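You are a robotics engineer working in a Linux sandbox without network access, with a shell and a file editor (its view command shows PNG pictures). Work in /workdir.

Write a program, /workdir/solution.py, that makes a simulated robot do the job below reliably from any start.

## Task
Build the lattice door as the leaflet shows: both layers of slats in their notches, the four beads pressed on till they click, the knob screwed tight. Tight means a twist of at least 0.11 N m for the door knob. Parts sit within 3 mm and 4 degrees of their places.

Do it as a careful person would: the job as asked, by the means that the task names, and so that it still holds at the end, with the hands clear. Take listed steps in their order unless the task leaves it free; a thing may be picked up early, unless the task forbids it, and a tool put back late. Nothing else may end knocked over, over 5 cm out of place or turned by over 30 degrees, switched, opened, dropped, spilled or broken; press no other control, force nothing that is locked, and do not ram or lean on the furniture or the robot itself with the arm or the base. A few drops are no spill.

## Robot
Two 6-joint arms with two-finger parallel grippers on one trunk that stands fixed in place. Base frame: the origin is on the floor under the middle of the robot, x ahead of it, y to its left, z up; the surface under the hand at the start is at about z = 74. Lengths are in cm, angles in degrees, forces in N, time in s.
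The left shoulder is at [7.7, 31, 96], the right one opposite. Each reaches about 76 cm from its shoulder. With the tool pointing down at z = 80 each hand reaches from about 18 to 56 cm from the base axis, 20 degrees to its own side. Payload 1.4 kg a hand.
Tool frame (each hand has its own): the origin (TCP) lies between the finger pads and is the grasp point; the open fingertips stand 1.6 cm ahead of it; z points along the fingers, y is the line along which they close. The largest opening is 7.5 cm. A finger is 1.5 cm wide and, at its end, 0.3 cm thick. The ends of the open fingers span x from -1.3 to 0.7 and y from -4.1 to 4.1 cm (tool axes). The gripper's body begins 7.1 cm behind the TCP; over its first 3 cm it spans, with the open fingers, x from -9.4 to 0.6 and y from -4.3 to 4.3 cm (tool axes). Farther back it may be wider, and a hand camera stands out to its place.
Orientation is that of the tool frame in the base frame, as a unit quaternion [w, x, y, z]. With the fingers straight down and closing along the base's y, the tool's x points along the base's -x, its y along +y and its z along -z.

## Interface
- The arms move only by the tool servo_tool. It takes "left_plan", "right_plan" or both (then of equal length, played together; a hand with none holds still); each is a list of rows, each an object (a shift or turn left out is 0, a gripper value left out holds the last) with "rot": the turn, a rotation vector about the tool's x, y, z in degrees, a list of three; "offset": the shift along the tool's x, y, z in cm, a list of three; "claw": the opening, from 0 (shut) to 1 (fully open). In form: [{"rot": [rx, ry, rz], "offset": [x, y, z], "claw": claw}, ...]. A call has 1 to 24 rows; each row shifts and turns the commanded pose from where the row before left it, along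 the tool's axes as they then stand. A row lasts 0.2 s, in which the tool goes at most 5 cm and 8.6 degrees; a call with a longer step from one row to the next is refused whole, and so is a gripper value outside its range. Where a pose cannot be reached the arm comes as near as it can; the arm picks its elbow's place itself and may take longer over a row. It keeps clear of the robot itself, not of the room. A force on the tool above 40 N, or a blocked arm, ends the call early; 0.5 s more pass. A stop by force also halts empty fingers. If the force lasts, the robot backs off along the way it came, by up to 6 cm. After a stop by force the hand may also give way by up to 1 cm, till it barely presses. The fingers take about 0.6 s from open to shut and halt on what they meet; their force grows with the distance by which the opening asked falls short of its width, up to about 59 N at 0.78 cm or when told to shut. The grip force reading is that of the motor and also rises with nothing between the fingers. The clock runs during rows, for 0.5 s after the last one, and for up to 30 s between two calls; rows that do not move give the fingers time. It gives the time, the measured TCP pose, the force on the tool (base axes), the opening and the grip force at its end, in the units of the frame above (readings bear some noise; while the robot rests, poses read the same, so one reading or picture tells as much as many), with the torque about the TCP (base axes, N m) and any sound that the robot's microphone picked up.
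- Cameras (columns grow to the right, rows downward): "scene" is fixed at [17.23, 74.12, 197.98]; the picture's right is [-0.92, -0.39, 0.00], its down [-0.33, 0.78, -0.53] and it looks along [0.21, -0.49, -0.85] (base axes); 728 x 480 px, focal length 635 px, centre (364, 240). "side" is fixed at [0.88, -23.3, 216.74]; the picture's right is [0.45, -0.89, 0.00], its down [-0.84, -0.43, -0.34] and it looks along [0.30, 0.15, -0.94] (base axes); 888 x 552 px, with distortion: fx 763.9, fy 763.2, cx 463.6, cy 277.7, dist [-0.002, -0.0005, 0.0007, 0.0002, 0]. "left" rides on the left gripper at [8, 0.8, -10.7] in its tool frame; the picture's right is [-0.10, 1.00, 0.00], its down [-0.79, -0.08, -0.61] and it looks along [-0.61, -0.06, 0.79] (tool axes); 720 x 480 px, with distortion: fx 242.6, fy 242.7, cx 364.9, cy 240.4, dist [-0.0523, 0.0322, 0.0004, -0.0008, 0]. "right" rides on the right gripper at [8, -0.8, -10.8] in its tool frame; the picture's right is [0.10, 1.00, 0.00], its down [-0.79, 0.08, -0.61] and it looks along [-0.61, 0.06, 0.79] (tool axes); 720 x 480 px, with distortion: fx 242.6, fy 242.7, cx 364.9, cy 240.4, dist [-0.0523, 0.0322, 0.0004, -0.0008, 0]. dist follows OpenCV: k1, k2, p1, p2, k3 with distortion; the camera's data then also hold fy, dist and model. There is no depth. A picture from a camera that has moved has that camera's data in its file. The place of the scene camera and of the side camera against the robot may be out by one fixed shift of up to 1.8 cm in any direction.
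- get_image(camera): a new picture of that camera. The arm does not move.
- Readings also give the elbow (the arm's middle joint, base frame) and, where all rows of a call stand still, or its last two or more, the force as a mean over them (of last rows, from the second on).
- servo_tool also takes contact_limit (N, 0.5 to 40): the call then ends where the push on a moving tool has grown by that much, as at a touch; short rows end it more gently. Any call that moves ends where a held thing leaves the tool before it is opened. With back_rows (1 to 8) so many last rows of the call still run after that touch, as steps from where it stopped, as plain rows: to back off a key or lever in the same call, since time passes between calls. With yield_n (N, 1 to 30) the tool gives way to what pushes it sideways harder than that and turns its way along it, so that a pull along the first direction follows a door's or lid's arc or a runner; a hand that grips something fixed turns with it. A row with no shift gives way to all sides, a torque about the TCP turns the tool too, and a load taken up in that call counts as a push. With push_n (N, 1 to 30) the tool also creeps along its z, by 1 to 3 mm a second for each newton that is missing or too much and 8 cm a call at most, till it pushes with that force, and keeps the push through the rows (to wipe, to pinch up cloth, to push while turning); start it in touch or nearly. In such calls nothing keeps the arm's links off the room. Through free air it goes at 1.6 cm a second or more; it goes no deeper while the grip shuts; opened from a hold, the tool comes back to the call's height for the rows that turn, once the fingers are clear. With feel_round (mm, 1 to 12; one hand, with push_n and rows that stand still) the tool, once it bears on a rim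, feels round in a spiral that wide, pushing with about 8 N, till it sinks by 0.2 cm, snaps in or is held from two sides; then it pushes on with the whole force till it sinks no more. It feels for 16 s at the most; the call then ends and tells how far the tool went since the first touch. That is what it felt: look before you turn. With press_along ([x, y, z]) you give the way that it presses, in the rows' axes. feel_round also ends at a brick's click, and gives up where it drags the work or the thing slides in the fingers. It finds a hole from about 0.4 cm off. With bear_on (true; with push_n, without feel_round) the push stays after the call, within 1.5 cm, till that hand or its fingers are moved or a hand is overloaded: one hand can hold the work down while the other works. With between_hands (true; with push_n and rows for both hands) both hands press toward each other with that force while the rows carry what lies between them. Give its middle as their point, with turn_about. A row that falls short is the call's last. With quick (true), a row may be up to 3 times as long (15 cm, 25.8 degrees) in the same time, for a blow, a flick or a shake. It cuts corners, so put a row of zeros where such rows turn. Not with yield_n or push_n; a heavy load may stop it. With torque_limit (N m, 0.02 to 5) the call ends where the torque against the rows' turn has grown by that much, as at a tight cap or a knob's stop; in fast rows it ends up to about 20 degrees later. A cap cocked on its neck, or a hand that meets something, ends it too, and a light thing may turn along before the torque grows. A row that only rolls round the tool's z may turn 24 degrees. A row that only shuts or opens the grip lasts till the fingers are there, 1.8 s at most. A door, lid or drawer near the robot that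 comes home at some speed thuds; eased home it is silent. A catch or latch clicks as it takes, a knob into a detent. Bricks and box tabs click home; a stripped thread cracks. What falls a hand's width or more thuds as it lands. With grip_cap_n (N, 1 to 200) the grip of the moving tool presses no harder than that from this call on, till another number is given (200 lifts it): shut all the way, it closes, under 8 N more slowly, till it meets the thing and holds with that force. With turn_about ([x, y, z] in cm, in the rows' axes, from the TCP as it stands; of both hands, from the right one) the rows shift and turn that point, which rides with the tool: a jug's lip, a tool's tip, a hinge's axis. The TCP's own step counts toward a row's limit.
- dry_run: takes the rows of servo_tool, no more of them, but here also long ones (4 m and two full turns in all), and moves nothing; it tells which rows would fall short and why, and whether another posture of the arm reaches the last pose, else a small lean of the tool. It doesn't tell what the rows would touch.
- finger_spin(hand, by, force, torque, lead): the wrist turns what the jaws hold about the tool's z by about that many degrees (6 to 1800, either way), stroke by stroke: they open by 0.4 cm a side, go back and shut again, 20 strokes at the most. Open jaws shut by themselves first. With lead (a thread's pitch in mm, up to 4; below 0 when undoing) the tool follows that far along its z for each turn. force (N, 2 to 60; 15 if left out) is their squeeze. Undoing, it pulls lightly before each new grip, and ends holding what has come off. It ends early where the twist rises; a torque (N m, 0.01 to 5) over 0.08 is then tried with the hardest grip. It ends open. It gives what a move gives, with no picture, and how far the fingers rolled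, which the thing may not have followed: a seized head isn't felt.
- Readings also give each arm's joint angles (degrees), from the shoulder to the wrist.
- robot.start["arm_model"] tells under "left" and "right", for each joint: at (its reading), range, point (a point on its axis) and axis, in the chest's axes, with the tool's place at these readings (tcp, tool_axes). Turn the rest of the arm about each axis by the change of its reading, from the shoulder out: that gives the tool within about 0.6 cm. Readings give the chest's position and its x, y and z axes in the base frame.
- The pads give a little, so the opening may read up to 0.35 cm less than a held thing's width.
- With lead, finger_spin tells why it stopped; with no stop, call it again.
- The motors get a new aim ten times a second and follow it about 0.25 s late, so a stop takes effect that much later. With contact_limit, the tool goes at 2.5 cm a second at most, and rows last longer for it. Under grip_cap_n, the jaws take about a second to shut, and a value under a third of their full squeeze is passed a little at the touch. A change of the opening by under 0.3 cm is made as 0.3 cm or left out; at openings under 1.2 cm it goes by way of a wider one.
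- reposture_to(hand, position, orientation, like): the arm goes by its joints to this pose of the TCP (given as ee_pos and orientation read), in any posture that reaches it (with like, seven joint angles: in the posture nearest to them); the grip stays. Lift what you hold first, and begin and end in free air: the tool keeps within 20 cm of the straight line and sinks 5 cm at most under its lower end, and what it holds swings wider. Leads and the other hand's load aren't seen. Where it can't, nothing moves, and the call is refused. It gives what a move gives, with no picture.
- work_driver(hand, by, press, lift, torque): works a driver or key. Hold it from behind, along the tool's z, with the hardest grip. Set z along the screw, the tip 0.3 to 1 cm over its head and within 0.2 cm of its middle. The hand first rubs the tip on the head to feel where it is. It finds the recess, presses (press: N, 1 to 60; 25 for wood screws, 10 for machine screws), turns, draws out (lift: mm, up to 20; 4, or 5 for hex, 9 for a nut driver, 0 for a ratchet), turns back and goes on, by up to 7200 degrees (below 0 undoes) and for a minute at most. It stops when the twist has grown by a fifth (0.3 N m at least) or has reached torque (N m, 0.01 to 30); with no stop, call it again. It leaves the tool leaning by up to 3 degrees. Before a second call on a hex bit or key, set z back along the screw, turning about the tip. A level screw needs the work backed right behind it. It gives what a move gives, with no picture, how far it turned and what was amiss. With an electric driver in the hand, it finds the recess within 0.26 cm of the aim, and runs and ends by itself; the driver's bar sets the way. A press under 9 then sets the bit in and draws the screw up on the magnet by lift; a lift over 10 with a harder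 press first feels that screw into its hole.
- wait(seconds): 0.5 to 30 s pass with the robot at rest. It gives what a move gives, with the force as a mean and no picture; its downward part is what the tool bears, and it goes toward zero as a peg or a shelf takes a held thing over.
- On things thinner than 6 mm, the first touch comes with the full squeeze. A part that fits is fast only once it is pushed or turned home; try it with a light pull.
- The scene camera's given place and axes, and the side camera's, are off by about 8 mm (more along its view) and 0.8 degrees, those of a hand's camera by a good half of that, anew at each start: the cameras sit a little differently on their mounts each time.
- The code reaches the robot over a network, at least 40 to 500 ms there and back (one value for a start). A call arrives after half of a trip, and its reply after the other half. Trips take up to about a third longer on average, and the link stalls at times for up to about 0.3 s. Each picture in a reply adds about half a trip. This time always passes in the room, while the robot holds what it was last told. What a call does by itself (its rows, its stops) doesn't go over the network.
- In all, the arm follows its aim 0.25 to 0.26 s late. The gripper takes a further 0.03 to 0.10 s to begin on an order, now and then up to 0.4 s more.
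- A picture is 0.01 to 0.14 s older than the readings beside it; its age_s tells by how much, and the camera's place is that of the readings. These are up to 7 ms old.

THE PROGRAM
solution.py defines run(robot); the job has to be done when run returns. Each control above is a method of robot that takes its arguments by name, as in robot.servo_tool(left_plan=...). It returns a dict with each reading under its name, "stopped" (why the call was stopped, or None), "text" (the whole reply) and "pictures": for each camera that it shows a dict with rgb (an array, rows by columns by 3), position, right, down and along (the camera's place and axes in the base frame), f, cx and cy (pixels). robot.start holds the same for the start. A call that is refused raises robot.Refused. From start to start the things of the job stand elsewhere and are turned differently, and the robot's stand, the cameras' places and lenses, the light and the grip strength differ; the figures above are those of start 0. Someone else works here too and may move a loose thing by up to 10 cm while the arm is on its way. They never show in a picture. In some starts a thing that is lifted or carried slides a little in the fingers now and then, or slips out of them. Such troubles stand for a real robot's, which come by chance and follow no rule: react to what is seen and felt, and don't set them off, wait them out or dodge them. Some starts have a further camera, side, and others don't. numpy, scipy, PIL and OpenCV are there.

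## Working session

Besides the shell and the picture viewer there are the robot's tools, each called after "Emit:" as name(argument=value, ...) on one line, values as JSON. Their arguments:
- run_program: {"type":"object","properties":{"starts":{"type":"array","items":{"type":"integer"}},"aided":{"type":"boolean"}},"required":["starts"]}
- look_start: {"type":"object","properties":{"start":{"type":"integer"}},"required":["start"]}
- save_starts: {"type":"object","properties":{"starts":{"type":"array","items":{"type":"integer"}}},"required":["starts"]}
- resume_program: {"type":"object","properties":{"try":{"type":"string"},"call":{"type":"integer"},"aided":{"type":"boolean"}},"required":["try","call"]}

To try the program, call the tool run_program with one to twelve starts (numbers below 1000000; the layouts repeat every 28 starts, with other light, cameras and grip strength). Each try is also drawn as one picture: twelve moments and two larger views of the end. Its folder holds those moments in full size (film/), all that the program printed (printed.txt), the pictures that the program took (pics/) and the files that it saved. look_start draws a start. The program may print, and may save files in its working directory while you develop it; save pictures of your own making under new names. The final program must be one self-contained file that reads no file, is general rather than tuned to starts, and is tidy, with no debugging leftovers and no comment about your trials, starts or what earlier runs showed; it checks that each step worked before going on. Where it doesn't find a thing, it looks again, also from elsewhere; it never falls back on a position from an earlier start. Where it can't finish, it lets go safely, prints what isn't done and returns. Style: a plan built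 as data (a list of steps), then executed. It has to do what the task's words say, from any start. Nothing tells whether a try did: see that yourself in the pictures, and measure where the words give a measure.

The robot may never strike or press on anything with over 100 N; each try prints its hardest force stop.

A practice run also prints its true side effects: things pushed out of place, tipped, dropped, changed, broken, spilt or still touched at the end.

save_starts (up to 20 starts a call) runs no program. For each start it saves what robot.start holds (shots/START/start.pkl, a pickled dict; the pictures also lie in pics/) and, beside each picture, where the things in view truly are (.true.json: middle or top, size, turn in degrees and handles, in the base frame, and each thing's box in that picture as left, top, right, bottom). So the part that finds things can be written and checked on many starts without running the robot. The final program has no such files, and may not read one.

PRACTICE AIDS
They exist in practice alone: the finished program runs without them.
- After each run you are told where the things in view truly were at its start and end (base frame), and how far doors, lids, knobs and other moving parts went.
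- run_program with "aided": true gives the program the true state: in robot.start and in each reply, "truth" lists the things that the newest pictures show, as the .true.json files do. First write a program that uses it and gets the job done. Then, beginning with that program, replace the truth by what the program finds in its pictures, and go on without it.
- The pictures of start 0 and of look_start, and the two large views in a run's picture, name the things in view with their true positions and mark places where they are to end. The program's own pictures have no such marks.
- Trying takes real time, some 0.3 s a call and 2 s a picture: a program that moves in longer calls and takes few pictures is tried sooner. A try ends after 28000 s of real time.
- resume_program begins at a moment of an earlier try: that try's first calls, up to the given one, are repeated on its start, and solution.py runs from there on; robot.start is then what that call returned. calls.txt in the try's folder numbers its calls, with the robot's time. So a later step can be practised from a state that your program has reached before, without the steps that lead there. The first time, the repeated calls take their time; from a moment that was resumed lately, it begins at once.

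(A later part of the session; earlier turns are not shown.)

```bash
cd /workdir; cat src/p0_geometry.py src/p1_arm.py src/p2_view.py
```

```text
"""Builds the lattice door: two layers of slats, four beads and the knob.

The hand cameras do the measuring. The door frame serves as the target that
calibrates both arms, and every part is fitted by its edges on the table, in the
fingers and in its place. Lengths are in cm, angles in degrees, poses 4 x 4.
"""
from collections import namedtuple
from functools import cached_property, partial

import cv2
import numpy as np
from numpy.linalg import inv, norm
from scipy.optimize import least_squares, linear_sum_assignment
from scipy.spatial.transform import Rotation

TABLE = 74.0


class Trouble(Exception):
    """A step did not work out."""


# ---------------------------------------------------------------- poses

def pose(shift=(0, 0, 0), turn=(0, 0, 0)):
    """The pose with this shift and rotation vector; both may be stacks."""
    shift, turn = np.broadcast_arrays(np.array(shift, float), np.array(turn, float))
    result = np.zeros(shift.shape[:-1] + (4, 4))
    turns = Rotation.from_rotvec(np.radians(turn.reshape(-1, 3)))
    result[..., :3, :3] = turns.as_matrix().reshape(shift.shape + (3,))
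    result[..., :3, 3] = shift
    result[..., 3, 3] = 1
    return result


def vec(x, y, z):
    return np.stack(np.broadcast_arrays(x, y, z), -1).astype(float)


def flat(x, y, z, yaw):
    return pose(vec(x, y, z), vec(0, 0, yaw))


def nudge(six):
    return pose(six[..., :3], six[..., 3:])


def twist(m):
    """Shift and rotation vector of a pose, the inverse of nudge."""
    turn = Rotation.from_matrix(m[..., :3, :3]).as_rotvec()
    return np.concatenate([m[..., :3, 3], np.degrees(turn)], -1)


def apply(m, points):
    shift = m[:3, 3] if m.ndim == 2 else m[..., None, :3, 3]
    return np.asarray(points, float) @ np.swapaxes(m[..., :3, :3], -1, -2) + shift


def yaw_of(m):
    return np.degrees(np.arctan2(m[..., 1, 0], m[..., 0, 0]))


def wrap(angle, period=360):
    return (angle + period / 2) % period - period / 2


def unit(v):
    return v / norm(v, axis=-1, keepdims=True)


def grid(*axes):
    """Every combination of the axes' values, one flat array an axis."""
    return [a.ravel() for a in np.meshgrid(*axes, indexing="ij")]


DOWN = pose(turn=(0, 180, 0))


def hand_pose(x, y, z, yaw, lean=0, bank=0):
    """Fingers down; at yaw 0, lean points them toward +x and bank toward +y."""
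    return flat(x, y, z, yaw) @ pose(turn=vec(bank, 0, 0)) @ pose(turn=vec(0, 180 - np.array(lean), 0))


# ---------------------------------------------------------------- kinematics

UPPER_ARM, FOREARM, WRIST, ELBOW_BEND = 26.40, 25.23, 7.4, 13.78
WRIST_TO_TCP = np.array([4.42, 0, 16.63])
JOINT_LOW = np.array([-148, -88, 2, -88, 2, -118])
JOINT_HIGH = np.array([173, 118, 175, 88, 178, 118])


def shoulder(side):
    """The first joint's place; side is 1 for the left arm and -1 for the right."""
    return np.array([6.0, 30.0 * side, 96.0])


def forward(side, q):
    links = [((0, 0, 0), (0, 0, -side), 0), ((2, 0, 0), (0, 1, 0), 0),
             ((0, 0, UPPER_ARM), (0, 1, 0), -ELBOW_BEND), ((0, 0, FOREARM), (0, 1, 0), ELBOW_BEND),
             ((0, 0, WRIST), (-side, 0, 0), -90), ((0, 0, 0), (0, 0, -side), 0)]
    m = pose(shoulder(side))
    for i, (offset, axis, zero) in enumerate(links):
        m = m @ pose(offset, (q[..., i, None] + zero) * np.array(axis))
    return m @ pose(WRIST_TO_TCP)


def inverse(side, m):
    """The joint angles for tool poses, and how far the arm could still stretch."""
    along = m[..., :3, 2]
    wrist = m[..., :3, 3] - m[..., :3, :3] @ WRIST_TO_TCP - shoulder(side)
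    azimuth = np.arctan2(wrist[..., 1], wrist[..., 0])
    out, across = vec(np.cos(azimuth), np.sin(azimuth), 0), vec(-np.sin(azimuth), np.cos(azimuth), 0)
    swing = np.arcsin(np.clip((along * across).sum(-1), -1, 1))
    pitch = np.arctan2((along * out).sum(-1), along[..., 2]) % (2 * np.pi)
    r = norm(wrist[..., :2], axis=-1) - 2 - WRIST * np.sin(pitch)
    h = wrist[..., 2] - WRIST * np.cos(pitch)
    span = np.hypot(r, h)
    bend = np.arccos(np.clip((span ** 2 - UPPER_ARM ** 2 - FOREARM ** 2) / (2 * UPPER_ARM * FOREARM), -1, 1))
    lift = np.arctan2(r, h) - np.arctan2(FOREARM * np.sin(bend), UPPER_ARM + FOREARM * np.cos(bend))
    hinge = unit(np.cross(along, across))
    roll = np.arctan2((m[..., :3, 1] * hinge).sum(-1), (m[..., :3, 1] * np.cross(hinge, along)).sum(-1))
    q = np.stack([-side * azimuth, lift, bend, pitch - lift - bend, side * swing, -side * roll], -1)
    return np.degrees(q) + [0, 0, ELBOW_BEND, -ELBOW_BEND, 90, 0], UPPER_ARM + FOREARM - span


# ---------------------------------------------------------------- arms

MAX_OPENING = 7.5
TIP = 1.6
# A finger's outline in tool axes: z, thickness, and x of its back edge.
FINGER = np.array([(1.2, 0.37, -0.92), (0.2, 0.53, -1.81), (-0.2, 0.59, -2.06), (-0.8, 0.70, -2.43),
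                   (-1.2, 0.81, -2.68), (-3.2, 1.64, -3.93), (-5.2, 2.5, -5.2)])
FINGER_FRONT = 0.55
MOUNT = {"left": pose((7.98, 0.78, -10.72), (-28.46, -31.35, 91.77)),
         "right": pose((7.98, -0.78, -10.80), (-30.55, -27.72, 81.09))}
# The calibration: six joint zeros, the camera's mount, two wrist sags and the shoulder's two tilts.
USUAL_ERRORS = np.array([0.0, 0.7, 0.2, 0.3] + [0.0] * 8 + [0.6, 0.5, 0.0, -1.0])
ERROR_SPREAD = np.array([0.7, 0.4, 0.4] + [1.8] * 3 + [0.4] * 3 + [0.4] * 3 + [0.25] * 2 + [0.3] * 2)
DITHER = np.array([0.3, 0.42, -0.6, 0.8, 0.8, 0.8])


class Arm:
    """One arm. Its goals and its tool are true poses; its aim is what the motors are told."""

    def __init__(self, robot, name):
        self.robot, self.name = robot, name
        self.side = 1 if name == "left" else -1
        self.errors = USUAL_ERRORS
        self.held = None
        self.read(robot.start)
        self.aim = self.reading

    def read(self, reply):
        self.reply = reply
        w, x, y, z = reply[self.name + "_orientation"]
        self.reading = pose(reply[self.name + "_ee_pos"], np.degrees(Rotation.from_quat([x, y, z, w]).as_rotvec()))
        self.q = inverse(self.side, self.reading)[0]
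        self.width = reply[self.name + "_width"]

    def joint_errors(self, q, errors):
        result = np.zeros(q.shape) + errors[:6]
        result[..., 3] += errors[12] * np.sin(np.radians(q[..., 1:4].sum(-1)))
        result[..., 4] += errors[13] * np.cos(np.radians(q[..., 4]))
        return result

    def tilt(self, errors):
        return pose(shoulder(self.side), (*errors[14:], 0)) @ pose(-shoulder(self.side))

    def tool_at(self, q, errors=None):
        errors = self.errors if errors is None else errors
        return self.tilt(errors) @ forward(self.side, q + self.joint_errors(q, errors))

    def joints_for(self, goals):
        """The joints' readings at these true poses, and how far the arm could still stretch."""
        q, slack = inverse(self.side, inv(self.tilt(self.errors)) @ goals)
        return q - self.joint_errors(q - self.joint_errors(q, self.errors), self.errors), slack

    def mount(self, errors=None):
        return nudge((self.errors if errors is None else errors)[6:12]) @ MOUNT[self.name]

    @property
    def tool(self):
        return self.tool_at(self.q)

    @property
    def goal(self):
        return self.tool_at(inverse(self.side, self.aim)[0])

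    def steps(self, goals, speed):
        """Rows that lead through the goals, each with the aim that it ends at."""
        aim, steps = self.aim, []
        for goal in goals:
            end = forward(self.side, self.joints_for(goal)[0])
            change = twist(inv(aim) @ end)
            count = int(max(norm(change[:3]) / speed, norm(change[3:]) / min(8, 2 + 2 * speed))) + 1
            shift = (end[:3, 3] - aim[:3, 3]) / count
            for _ in range(count):
                offset = aim[:3, :3].T @ shift
                aim = aim @ pose(offset, change[3:] / count)
                steps.append(({"offset": offset.tolist(), "rot": (change[3:] / count).tolist()}, aim))
        return steps

    def follow(self, goals, speed=3.5, rest=1, opening=None, **options):
        """Moves through the goals at speed cm a row. Returns why it stopped early, or None."""
        steps = self.steps(goals, speed)
        steps += [({"offset": [0, 0, 0]}, steps[-1][1] if steps else self.aim)] * rest
        claw = {} if opening is None else {"claw": float(np.clip(opening / MAX_OPENING, 0, 1))}
        for first in range(0, len(steps), 24):
            part = steps[first:first + 24]
            reply = self.robot.servo_tool(**{self.name + "_plan": [dict(row, **claw) for row, _ in part]}, **options)
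            self.read(reply)
            self.aim = part[-1][1]
            lag = twist(inv(self.aim) @ self.reading)
            trace(self.name, "t %.0f" % reply["time_s"], "at", self.tool[:3, 3], "lag", self.reading[:3, 3] - self.aim[:3, 3], lag[3:], "w", self.width, remark(reply))
            if reply["stopped"] or "fell short" in reply["text"] or norm(lag[:3]) > 4:
                self.aim = self.reading
                return reply["stopped"] or "the arm fell short"
        return None

    def settle(self, goal):
        """Goes to the goal in fading swings of all joints, which leaves less lag from their friction."""
        fading = np.repeat(np.arange(8, -1, -1) / 8 * (-1) ** np.arange(9), 2)
        return self.follow(self.tool_at(self.joints_for(goal)[0] + fading[:, None] * DITHER), speed=4.5)

    def press(self, force, rows=8, **options):
        """Presses straight down. Returns whether something was heard to click."""
        down = self.tool[:3, :3].T @ (0, 0, -1)
        plan = {self.name + "_plan": [{"offset": [0, 0, 0]}] * rows}
        self.read(self.robot.servo_tool(**plan, push_n=force, press_along=down.tolist(), **options))
        trace(self.name, "t %.0f" % self.reply["time_s"], "press", force, self.tool[:3, 3], self.reply[self.name + "_ft_force"], remark(self.reply))
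        return any(sound in self.reply["text"] for sound in ("snap", "click"))

    def grip(self, opening):
        self.follow([], opening=opening)


# ---------------------------------------------------------------- pictures

Fit = namedtuple("Fit", "pose score points matched")


def finger_edges(opening):
    z = np.arange(1.2, -3.3, -0.2)
    thick, back = (np.interp(-z, -FINGER[:, 0], FINGER[:, i]) for i in (1, 2))
    lines = [line * [1, side, 1] for side in (1, -1)
             for line in (vec(FINGER_FRONT, opening / 2 + thick, z), vec(back, opening / 2, z),
                          vec(np.linspace(-0.4, 0.25, 5), opening / 2, TIP))]
    return np.vstack(lines), unit(np.vstack([np.gradient(line, axis=0) for line in lines]))


def corners(size, bottom=0.0):
    """The corners of a box that stands on its origin."""
    length, width, height = size
    return vec(*grid([-length / 2, length / 2], [-width / 2, width / 2], [bottom, height]))


class View:
    """A picture of a hand camera, with the arm's joints at that moment."""

    def __init__(self, arm):
        picture = arm.robot.get_image(camera=arm.name)["pictures"][arm.name]
        self.arm, self.q, self.opening = arm, arm.q, arm.width
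        self.rgb = picture["rgb"]
        self.focal = np.array([picture["f"], picture.get("fy", picture["f"])])
        self.centre = np.array([picture["cx"], picture["cy"]])
        self.dist = picture.get("dist", np.zeros(5))
        keep(self)

    @property
    def tool(self):
        return self.arm.tool_at(self.q)

    @property
    def camera(self):
        return self.tool @ self.arm.mount()

    def project(self, points):
        """Pixels of points given in the camera's axes."""
        x, y = (points[..., i] / np.maximum(points[..., 2], 0.5) for i in (0, 1))
        k1, k2, p1, p2, k3 = self.dist
        r = x * x + y * y
        gain = 1 + r * (k1 + r * (k2 + r * k3))
        ideal = np.stack([x * gain + 2 * p1 * x * y + p2 * (r + 2 * x * x),
                          y * gain + 2 * p2 * x * y + p1 * (r + 2 * y * y)], -1)
        return ideal * self.focal + self.centre

    def mask(self, solids, margin=4):
        """The pixels that these convex solids cover, each given by points in the base frame."""
        covered = np.zeros(self.rgb.shape[:2], np.uint8)
        to_camera, share = inv(self.camera), np.linspace(0, 1, 25)[:, None, None, None]
        for solid in solids:
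            points = apply(to_camera, solid)
            points = (share * points[:, None] + (1 - share) * points[None]).reshape(-1, 3)
            points = points[points[:, 2] > 0.4 * norm(points, axis=1)]
            if len(points):
                cv2.fillConvexPoly(covered, cv2.convexHull(self.project(points).round().astype(np.int32)), 1)
        return cv2.dilate(covered, np.ones((2 * margin + 1,) * 2)) > 0

    def body_mask(self, margin=4):
        body = vec(*grid([-9.4, 1.2], [-4.6, 4.6], [-6.6, -14]))
        knuckles = vec(*grid([-6, 0.9], np.array([-1, 1]) * (self.opening / 2 + 2.7), [-5.2, -7.5]))
        return self.mask([apply(self.tool, solid) for solid in (body, knuckles)], margin)

    def gripper_mask(self, margin=4):
        outline = np.vstack([(TIP, 0.35, -0.6), FINGER])
        finger = np.array([(x, self.opening / 2 + y, z) for z, thick, back in outline
                           for x in (back, FINGER_FRONT) for y in (0, thick)])
        halves = [part * [1, side, 1] for side in (1, -1) for part in (finger[:20], finger[16:])]
        return self.mask([apply(self.tool, solid) for solid in halves], margin) | self.body_mask(margin)

    def in_sight(self, points, hidden):
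        """Pixels of points in the camera's axes, and which of them the picture shows."""
        pixels = self.project(points)
        height, width = hidden.shape
        seen = (points[..., 2] > 1) & (pixels > 3).all(-1) & (pixels < (width - 4, height - 4)).all(-1)
        column, row = pixels[seen].astype(int).T
        seen[seen] = ~hidden[row, column]
        return pixels, seen

    def sample(self, image, pixels):
        pixels = pixels.astype(np.float32)
        return cv2.remap(image, pixels[..., 0], pixels[..., 1], cv2.INTER_LINEAR, borderMode=cv2.BORDER_REPLICATE)

    def nearest_edges(self, tone, pixels, along, radius):
        """For each pixel, the offset and the contrast of the likeliest edge across its line."""
        across = along[:, ::-1] * [-1, 1]
        offsets = np.arange(-radius - 1, radius + 1.01, 0.5)
        line = pixels[:, None] + across[:, None] * offsets[:, None]
        profile = sum(self.sample(tone, line + step * along[:, None]) for step in (-1, 0, 1)) / 3
        slope, offsets = profile[:, :-2] - profile[:, 2:], offsets[2:-2]
        slope = norm(slope, axis=2) if tone.ndim == 3 else np.maximum(slope, 0)
        before, middle, after = slope[:, :-2], slope[:, 1:-1], slope[:, 2:]
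        merit = middle * (middle >= before) * (middle >= after) * np.exp(-0.5 * (offsets / radius) ** 2)
        best = np.arange(len(pixels)), merit.argmax(1)
        bend = np.minimum(before[best] - 2 * middle[best] + after[best], -1e-6)
        offset = offsets[best[1]] + np.clip(0.25 * (before[best] - after[best]) / bend, -0.5, 0.5)
        return across, offset, middle[best] * (merit[best] > 4)

    def fit(self, edges, guess, spread, radii, hidden, by_colour=False, pivot=(0, 0, 0)):
        """The pose near the guess at which a model's edges lie on the picture's.

        edges(eye) gives points and directions in the model's axes; spread is the trust in
        the guess along these axes and about them at the pivot, radii the search widths in pixels.
        With by_colour only edges count that have wood on their left and the table on their right.
        """
        tone = 80 * np.clip(self.colours[..., 0], 0.05, 0.55) if by_colour else self.tone
        start, back, change = inv(self.camera) @ guess @ pose(pivot), inv(pose(pivot)), np.zeros(6)
        prior = 1 / np.array(spread, float) ** 2
        for radius in radii:
            model = start @ nudge(change) @ back
            points, directions = edges(inv(model)[:3, 3])
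            pixels, seen = self.in_sight(apply(model, points), hidden)
            points, directions, pixels = points[seen], directions[seen], pixels[seen]
            if len(points) < 12:
                return Fit(guess, 0.0, points, np.zeros(len(points), bool))
            along = unit(self.project(apply(model, points + 0.01 * directions)) - pixels)
            across, offset, contrast = self.nearest_edges(tone, pixels, along, radius)
            trust = np.minimum(contrast / 12, 1) ** 2 * min(1, 60 / len(points)) / 0.3 ** 2
            for _ in range(5):
                trials = start @ nudge(change + np.vstack([np.zeros(6), 0.001 * np.eye(6)])) @ back
                misses = ((self.project(apply(trials, points)) - pixels) * across).sum(-1) - offset
                miss, slopes = misses[0], (misses[1:] - misses[0]) / 0.001
                weighted = slopes * trust / (1 + (miss / (radius / 5 + 0.1)) ** 2)
                change -= np.linalg.solve(weighted @ slopes.T + np.diag(prior), weighted @ miss + prior * change)
        matched = (contrast > 0) & (abs(miss) < 0.8)
        return Fit(self.camera @ start @ nudge(change) @ back, matched.mean(), points, matched)

    @cached_property
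    def tone(self):
        return cv2.GaussianBlur((255 * (np.arange(256, dtype=np.float32) / 255) ** 1.3)[self.rgb], (0, 0), 0.6)

    @cached_property
    def colours(self):
        """Redness and brightness of each pixel against the table's, both as logarithms."""
        logs = np.log(cv2.GaussianBlur(self.rgb.astype(np.float32), (0, 0), 0.8) + 4)
        colours = np.dstack([logs[..., 0] - logs[..., 1], logs[..., 0]])
        plane = vec(*grid(np.arange(22, 76, 0.7), np.arange(-55, 55, 0.7), TABLE))
        pixels, seen = self.in_sight(apply(inv(self.camera), plane), self.gripper_mask(12))
        column, row = pixels[seen].astype(int).T
        found = colours[row, column]
        greenest = found[:, 0] < np.percentile(found[:, 0], 15) + 0.12
        return colours - np.median(found[greenest], axis=0)
```

```bash
cd /workdir; cat src/p3_door.py src/p4_table.py
```

```text
# ---------------------------------------------------------------- the door and its parts
# The door's axes: the origin on the table under the window's middle, x toward the hinges.

Kind = namedtuple("Kind", "name size")
LONG_SLAT, MEDIUM_SLAT, SHORT_SLAT = SLATS = [
    Kind(name + " slat", (length, 1.8, 0.9)) for name, length in (("long", 28.6), ("medium", 20.6), ("short", 12.6))]
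LONG_BEAD, SHORT_BEAD = BEADS = [Kind("long bead", (22.4, 2.4, 1.0)), Kind("short bead", (17.5, 2.4, 1.0))]
KNOB = Kind("knob", (3.3, 2.45, 2.45))

FRAME_SIZE, WINDOW, FRAME_TOP, PIN_TOP = 28.0, 18.0, 2.6, 3.5
NOTCH_PLAY, SLAT_PITCH, BEAD_OFFSET, PIN_OFFSET = 0.07, 4.0, 10.0, 7.1
STUD = np.array([-12.8, 0, PIN_TOP])
FRAME_BOX = corners((FRAME_SIZE, FRAME_SIZE, FRAME_TOP))

# A place: the kind of part, its pose in the door (x along it, y away from the door's
# middle, the origin on its underside), and how far from its middle the fingers may hold it.
Place = namedtuple("Place", "name kind pose leeway")


def slat_layer(name, yaw, floor):
    return [Place(f"{name} {SLATS[abs(row)].name}", SLATS[abs(row)],
                  flat(0, 0, floor, yaw + 180 * (row < 0)) @ pose((0, SLAT_PITCH * abs(row), 0)),
                  SLATS[abs(row)].size[0] / 2 - 5.5) for row in (0, 1, -1, 2, -2)]


def bead_pair(kind, yaw):
    return [Place(kind.name, kind, flat(0, 0, FRAME_TOP, yaw + turn) @ pose((0, BEAD_OFFSET, 0)), 5.0) for turn in (0, 180)]


LOWER_SLATS, UPPER_SLATS = slat_layer("lower", 45, 0.8), slat_layer("upper", 135, 1.7)
LONG_BEADS, SHORT_BEADS = bead_pair(LONG_BEAD, 0), bead_pair(SHORT_BEAD, 90)


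def rim(length, width, step=0.3):
    """Points round a rectangle, with the rim's direction and its outward normal at each."""
    points, directions = [], []
    ends = vec(np.array([1, 1, -1, -1, 1]) * length / 2, np.array([-1, 1, 1, -1, -1]) * width / 2, 0)
    for a, b in zip(ends, ends[1:]):
        count = int(np.clip(norm(b - a) / step, 10, 60))
        points.append(a + (b - a) * ((np.arange(count) + 0.7) / (count + 0.4))[:, None])
        directions.append(np.tile(unit(b - a), (count, 1)))
    directions = np.vstack(directions)
    return np.vstack(points), directions, np.cross(directions, (0, 0, 1))


def bar_edges(size, eye, outline_only=True):
    """The outline of a slat or bead as seen from the eye, or the rim of its top."""
    points, directions, normals = rim(*size[:2], 0.2)
    at_foot = outline_only & (((eye - points) * normals).sum(1) > 0)
    return points + vec(0, 0, size[2] * ~at_foot), directions


class Door:
    """The frame with the parts that are in it so far."""

    def __init__(self):
        self.pose = None
        self.filled = []
        self.rebuild()

    @property
    def solid(self):
        return apply(self.pose, FRAME_BOX)

    def rebuild(self):
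        def notch(place, top):
            return place.pose, place.kind.size[0] + 2 * NOTCH_PLAY, place.kind.size[1] + 2 * NOTCH_PLAY, top

        frame = ([(np.eye(4), FRAME_SIZE, FRAME_SIZE, FRAME_TOP)]
                 + [notch(place, place.pose[2, 3]) for place in UPPER_SLATS + LOWER_SLATS]
                 + [(np.eye(4), WINDOW, WINDOW, 0)])
        self.blocks = frame + [notch(place, place.pose[2, 3] + place.kind.size[2]) for place in self.filled]
        steps = []
        for index, (block, length, width, _) in enumerate(frame):
            line, along, out = rim(length, width, 0.25)
            line, along, out = apply(block, line) * [1, 1, 0], along @ block[:3, :3].T, out @ block[:3, :3].T
            levels = np.array([[self.height(line + side * out + step * along) for step in (-0.13, 0, 0.13)] for side in (-0.01, 0.01)])
            high, low = levels[:, 1].max(0), levels[:, 1].min(0)
            chosen = (np.ptp(levels, axis=1) == 0).all(0) & (high > low + 0.1) & (high < FRAME_TOP + 0.01)
            along *= np.sign(levels[0, 1] - levels[1, 1])[:, None]
            steps.append([a[chosen] for a in (line, along, high, low == 0, np.full(len(line), index > 0))])
        # The steps in the door's relief; each direction has the higher side on its left.
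        self.feet, self.directions, self.tops, self.on_table, self.inner = map(np.concatenate, zip(*steps))

    def height(self, points):
        heights = np.zeros(points.shape[:-1])
        for block, length, width, top in self.blocks:
            local = abs((points[..., :2] - block[:2, 3]) @ block[:2, :2])
            heights[(local[..., 0] < length / 2) & (local[..., 1] < width / 2)] = top
        return heights

    def open_to(self, eye, points):
        """Which of these points the door does not hide from the eye."""
        rays = eye - points
        share = np.linspace(0.02, 1, 16)[:, None] * (PIN_TOP + 0.2 - points[:, 2]) / rays[:, 2]
        way = points + share[..., None] * rays
        return (self.height(way) <= way[..., 2]).all(0)

    def edges(self, eye, outline_only=False):
        facing = ((eye - self.feet) * np.cross(self.directions, (0, 0, 1))).sum(1) > 0
        at_foot = self.on_table & facing
        at_top = self.on_table & ~facing if outline_only else self.inner | ~facing
        points = np.vstack([self.feet[at_foot], (self.feet + vec(0, 0, self.tops))[at_top]])
        directions = np.vstack([self.directions[at_foot], self.directions[at_top]])
        seen = self.open_to(eye, points)
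        return points[seen], directions[seen]

    def fit(self, view, guess, covered=()):
        """The door's pose in a picture, sought ever wider round the guess till it fits."""
        hidden = view.gripper_mask() | view.mask(covered)
        outline, fits = partial(self.edges, outline_only=True), []
        for doubt in range(3):
            start = guess
            if doubt > 1:
                start = view.fit(outline, start, [1.5] * 3 + [3] * 3, (36, 24, 16, 10), hidden, by_colour=True).pose
            if doubt > 0:
                start = view.fit(outline, start, [0.5] * 3 + [1] * 3, (14, 9, 6), hidden).pose
            fits.append(view.fit(self.edges, start, [0.3] * 3 + [0.5] * 3, (6, 4, 3, 2), hidden))
            if fits[-1].score > 0.76:
                break
        return max(fits, key=lambda fit: fit.score)

    def search(self, view):
        """The best fit of the door anywhere in a picture, whichever way round it lies."""
        cell = 0.5
        xs, ys = np.arange(10, 90, cell), np.arange(-50, 50, cell)
        plane = vec(xs[:, None], ys[None], TABLE + FRAME_TOP / 2)
        pixels, seen = view.in_sight(apply(inv(view.camera), plane), view.gripper_mask(10))
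        wood = view.sample(np.clip(view.colours[..., 0] / 0.2 - 1, -1, 1), pixels) * seen
        offsets = np.arange(-44, 45) * cell
        best = []
        for yaw in range(0, 90, 6):
            distance = abs(apply(flat(0, 0, 0, -yaw), vec(offsets[:, None], offsets[None], 0))).max(-1)
            pattern = np.select([distance < WINDOW / 2 - 0.5, distance < FRAME_SIZE / 2 + 0.5, distance < FRAME_SIZE / 2 + 2.5], [-1.5, 1, -1])
            match = cv2.filter2D(wood, -1, pattern, borderType=cv2.BORDER_CONSTANT)
            row, column = np.unravel_index(match.argmax(), match.shape)
            best.append((match.max(), xs[row], ys[column], yaw))
        _, x, y, yaw = max(best)
        return self.fit(view, flat(x, y, TABLE, yaw))

    def stud_sign(self, view, guess):
        """How much less red than the wood round it the spot is where the steel stud should be."""
        angles = np.radians(np.arange(0, 360, 30))
        spots = np.vstack([STUD - vec(0, 0, np.linspace(0.1, 0.7, 4)), vec(STUD[0] + np.cos(angles), np.sin(angles) * 1.6, FRAME_TOP)])
        pixels, seen = view.in_sight(apply(inv(view.camera) @ guess, spots), view.gripper_mask())
        redness = view.sample(view.colours[..., 0], pixels[None])[0]
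        return (np.median(redness[4:]) - redness[:4].mean()) * seen.all()


def is_door(fit):
    return fit.score > 0.6 and len(fit.points) > 200


def locate_fingers(view, arm):
    """Where the middle between the open fingers lies in the camera's axes, or None."""
    fit = view.fit(lambda eye: finger_edges(view.opening), view.tool, [0.5] * 6, (16, 10, 6, 3, 2), np.zeros(view.rgb.shape[:2], bool))
    return (inv(view.camera) @ fit.pose)[:3, 3] if fit.score > 0.75 else None


def calibrate(arms, sightings, fingers, door_pose):
    """Fits the arms' errors to the door as their cameras saw it. Returns its pose and the misfits in cm.

    sightings holds (arm, joints, the door in the camera's axes), fingers (arm, the TCP in these axes).
    """
    count = len(ERROR_SPREAD)

    def misfits(x):
        door = inv(flat(x[-3], x[-2], TABLE, x[-1]))
        views, rest = [], []
        for index, arm in enumerate(arms):
            errors = x[index * count:(index + 1) * count]
            own = [(q, seen) for other, q, seen in sightings if other is arm]
            if own:
                q, seen = map(np.array, zip(*own))
                views.append(twist(door @ arm.tool_at(q, errors) @ arm.mount(errors) @ seen))
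            tips = [tip for other, tip in fingers if other is arm]
            if tips:
                rest.append(apply(arm.mount(errors), np.median(tips, axis=0)) / 0.04)
            rest.append((errors - USUAL_ERRORS) / ERROR_SPREAD)
        return np.vstack(views), np.concatenate(rest)

    def residuals(x):
        views, rest = misfits(x)
        return np.concatenate([(views / ([0.12] * 3 + [0.25] * 3)).ravel(), rest])

    start = np.concatenate([arm.errors for arm in arms] + [door_pose[:2, 3], [yaw_of(door_pose)]])
    x = least_squares(residuals, start, loss="soft_l1", f_scale=2, max_nfev=30).x
    for index, arm in enumerate(arms):
        arm.errors = x[index * count:(index + 1) * count]
    return flat(x[-3], x[-2], TABLE, x[-1]), norm(misfits(x)[0][:, :3], axis=1)


# ---------------------------------------------------------------- the table and what lies on it

CELL = 0.25
MAP_X, MAP_Y = np.arange(8, 100, CELL), np.arange(-84, 84, CELL)
MAP_POINTS = vec(MAP_X[:, None], MAP_Y[None], TABLE + 0.45)


def mosaic(views, covered):
    """Redness and brightness of the table's plane from above, and where it was seen."""
    total, weight = np.zeros(MAP_POINTS.shape[:2] + (2,)), np.zeros(MAP_POINTS.shape[:2])
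    for view in views:
        eye = view.camera[:3, 3]
        pixels, seen = view.in_sight(apply(inv(view.camera), MAP_POINTS), view.gripper_mask(6) | view.mask(covered, 2))
        sharpness = seen * ((eye[2] - TABLE) / norm(MAP_POINTS - eye, axis=-1) ** 3) ** 2
        sharpness *= np.where(MAP_Y * view.arm.side > -10, 1, 0.1)
        total += sharpness[..., None] * view.sample(view.colours, pixels)
        weight += sharpness
    seen = weight > 2e-10
    return total / np.maximum(weight, 1e-12)[..., None] * seen[..., None], seen


def cells(points):
    """The map's rows and columns under these points."""
    return (np.clip(((points[..., 0] - MAP_X[0]) / CELL).round().astype(int), 0, len(MAP_X) - 1),
            np.clip(((points[..., 1] - MAP_Y[0]) / CELL).round().astype(int), 0, len(MAP_Y) - 1))


def footprint(points, margin=0.0):
    """The cells under a convex solid, widened by the margin."""
    covered = np.zeros(MAP_POINTS.shape[:2], np.uint8)
    cv2.fillConvexPoly(covered, cv2.convexHull(np.stack(cells(points)[::-1], -1).astype(np.int32)), 1)
    return distance_to(covered > 0) <= margin


def distance_to(region):
    return cv2.distanceTransform((~region).astype(np.uint8), cv2.DIST_L2, 5) * CELL


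def blobs(region):
    count, labels = cv2.connectedComponents(region.astype(np.uint8), connectivity=4)
    areas = np.bincount(labels.ravel()) * CELL ** 2
    return [labels == i for i in range(1, count) if areas[i] > 2]


def best_bar(evidence, kinds, centre, reach):
    """The bar that covers most of the evidence (1 for, -1 against) near the centre, with its gain."""
    offsets = np.arange(-reach, reach, CELL)
    patch = vec(offsets[:, None], offsets[None], 0)
    best = (-np.inf,)
    for yaw in np.arange(0, 180, 1.5):
        turned = flat(*centre, TABLE, yaw)
        picture = evidence[cells(apply(turned, patch))]
        for kind in kinds:
            box = tuple(int(round(side / CELL)) for side in kind.size[1::-1])
            gains = cv2.boxFilter(picture, -1, box, normalize=False, borderType=cv2.BORDER_CONSTANT) * CELL ** 2
            row, column = np.unravel_index(gains.argmax(), gains.shape)
            if gains[row, column] > best[0]:
                half_cell = [CELL / 2 * (side % 2 == 0) for side in box[::-1]]
                middle = offsets[row] - half_cell[0], offsets[column] - half_cell[1], 0
                best = gains[row, column], Part(kind, turned @ pose(middle))
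    return best


class Part:
    """A loose part: x along it, the origin on its underside."""

    def __init__(self, kind, where):
        self.kind, self.pose = kind, where

    @property
    def solid(self):
        return apply(self.pose, corners(self.kind.size))


def opened(region, width):
    """The region without all that is narrower than the width."""
    kernel = np.ones((int(width / CELL) | 1,) * 2)
    return cv2.morphologyEx(region.astype(np.uint8), cv2.MORPH_OPEN, kernel) > 0


def find_parts(redness, seen, top):
    """The slats, the beads and the knob that a mosaic shows on the table's top."""
    def surrounded(solid):
        beside = footprint(solid, 1.5) & ~footprint(solid, 0.7) & seen
        return (abs(redness[beside]) < 0.2).sum() / (beside.sum() + 1)

    parts, knobs = [], []
    for blob in blobs((redness > 0.27) & top):
        points = MAP_POINTS[blob]
        centre, reach = points[:, :2].mean(0), norm(np.ptp(points, axis=0)) / 2 + 3
        if reach < 6.5 and surrounded(points) > 0.6:
            knobs.append((np.maximum(redness[blob] - 0.27, 0).sum(), Part(KNOB, flat(*centre, TABLE, 0))))
        rest = distance_to(blob) < 0.6
        while 6.5 < reach < 30 and rest.sum() * CELL ** 2 > 14:
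            evidence = np.where(rest, np.clip(redness / 0.27 - 1, -1, 1), -1.0 * seen).astype(np.float32)
            _, part = best_bar(evidence, SLATS + BEADS, centre, reach)
            dark = np.percentile(redness[footprint(part.solid)], 75) > 0.72
            gain, part = best_bar(evidence, BEADS if dark else SLATS, centre, reach)
            if gain < 0.55 * np.prod(part.kind.size[:2]) or surrounded(part.solid) < 0.3:
                break
            trace("found", part.kind.name, part.pose[:2, 3], yaw_of(part.pose), "gain", gain / np.prod(part.kind.size[:2]), "red", float(np.percentile(redness[footprint(part.solid)], 75)), "free", surrounded(part.solid))
            parts.append(part)
            rest &= ~footprint(part.solid, 0.5)
    trace("knobs", [(round(float(a), 1), k.pose[:2, 3]) for a, k in knobs])
    return parts + [knob for size, knob in sorted(knobs, key=lambda pair: -pair[0])[:1] if size > 3]


class Table:
    """What a survey shows: the top, the loose parts on it and the tall things to keep off."""

    def __init__(self, views, door):
        colours, seen = mosaic(views, [door.solid])
        bare = seen & (abs(colours[..., 0]) < 0.13) & (colours[..., 1] < 0.45)
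        wide = [blob for blob in blobs(opened(bare, 4)) if blob.sum() * CELL ** 2 > 200]
        self.top = footprint(MAP_POINTS[np.any(wide, axis=0)])
        self.to_edge = distance_to(~self.top)
        self.parts = [part for part in find_parts(colours[..., 0], seen, self.to_edge > 0.5)
                      if self.to_edge[cells(part.pose[:3, 3])] > 1.6]
        known = [bare, ~self.top, footprint(door.solid, 3)] + [footprint(part.solid, 1.5) for part in self.parts]
        self.to_tall = distance_to(opened(~np.any(known, axis=0), 4))
```

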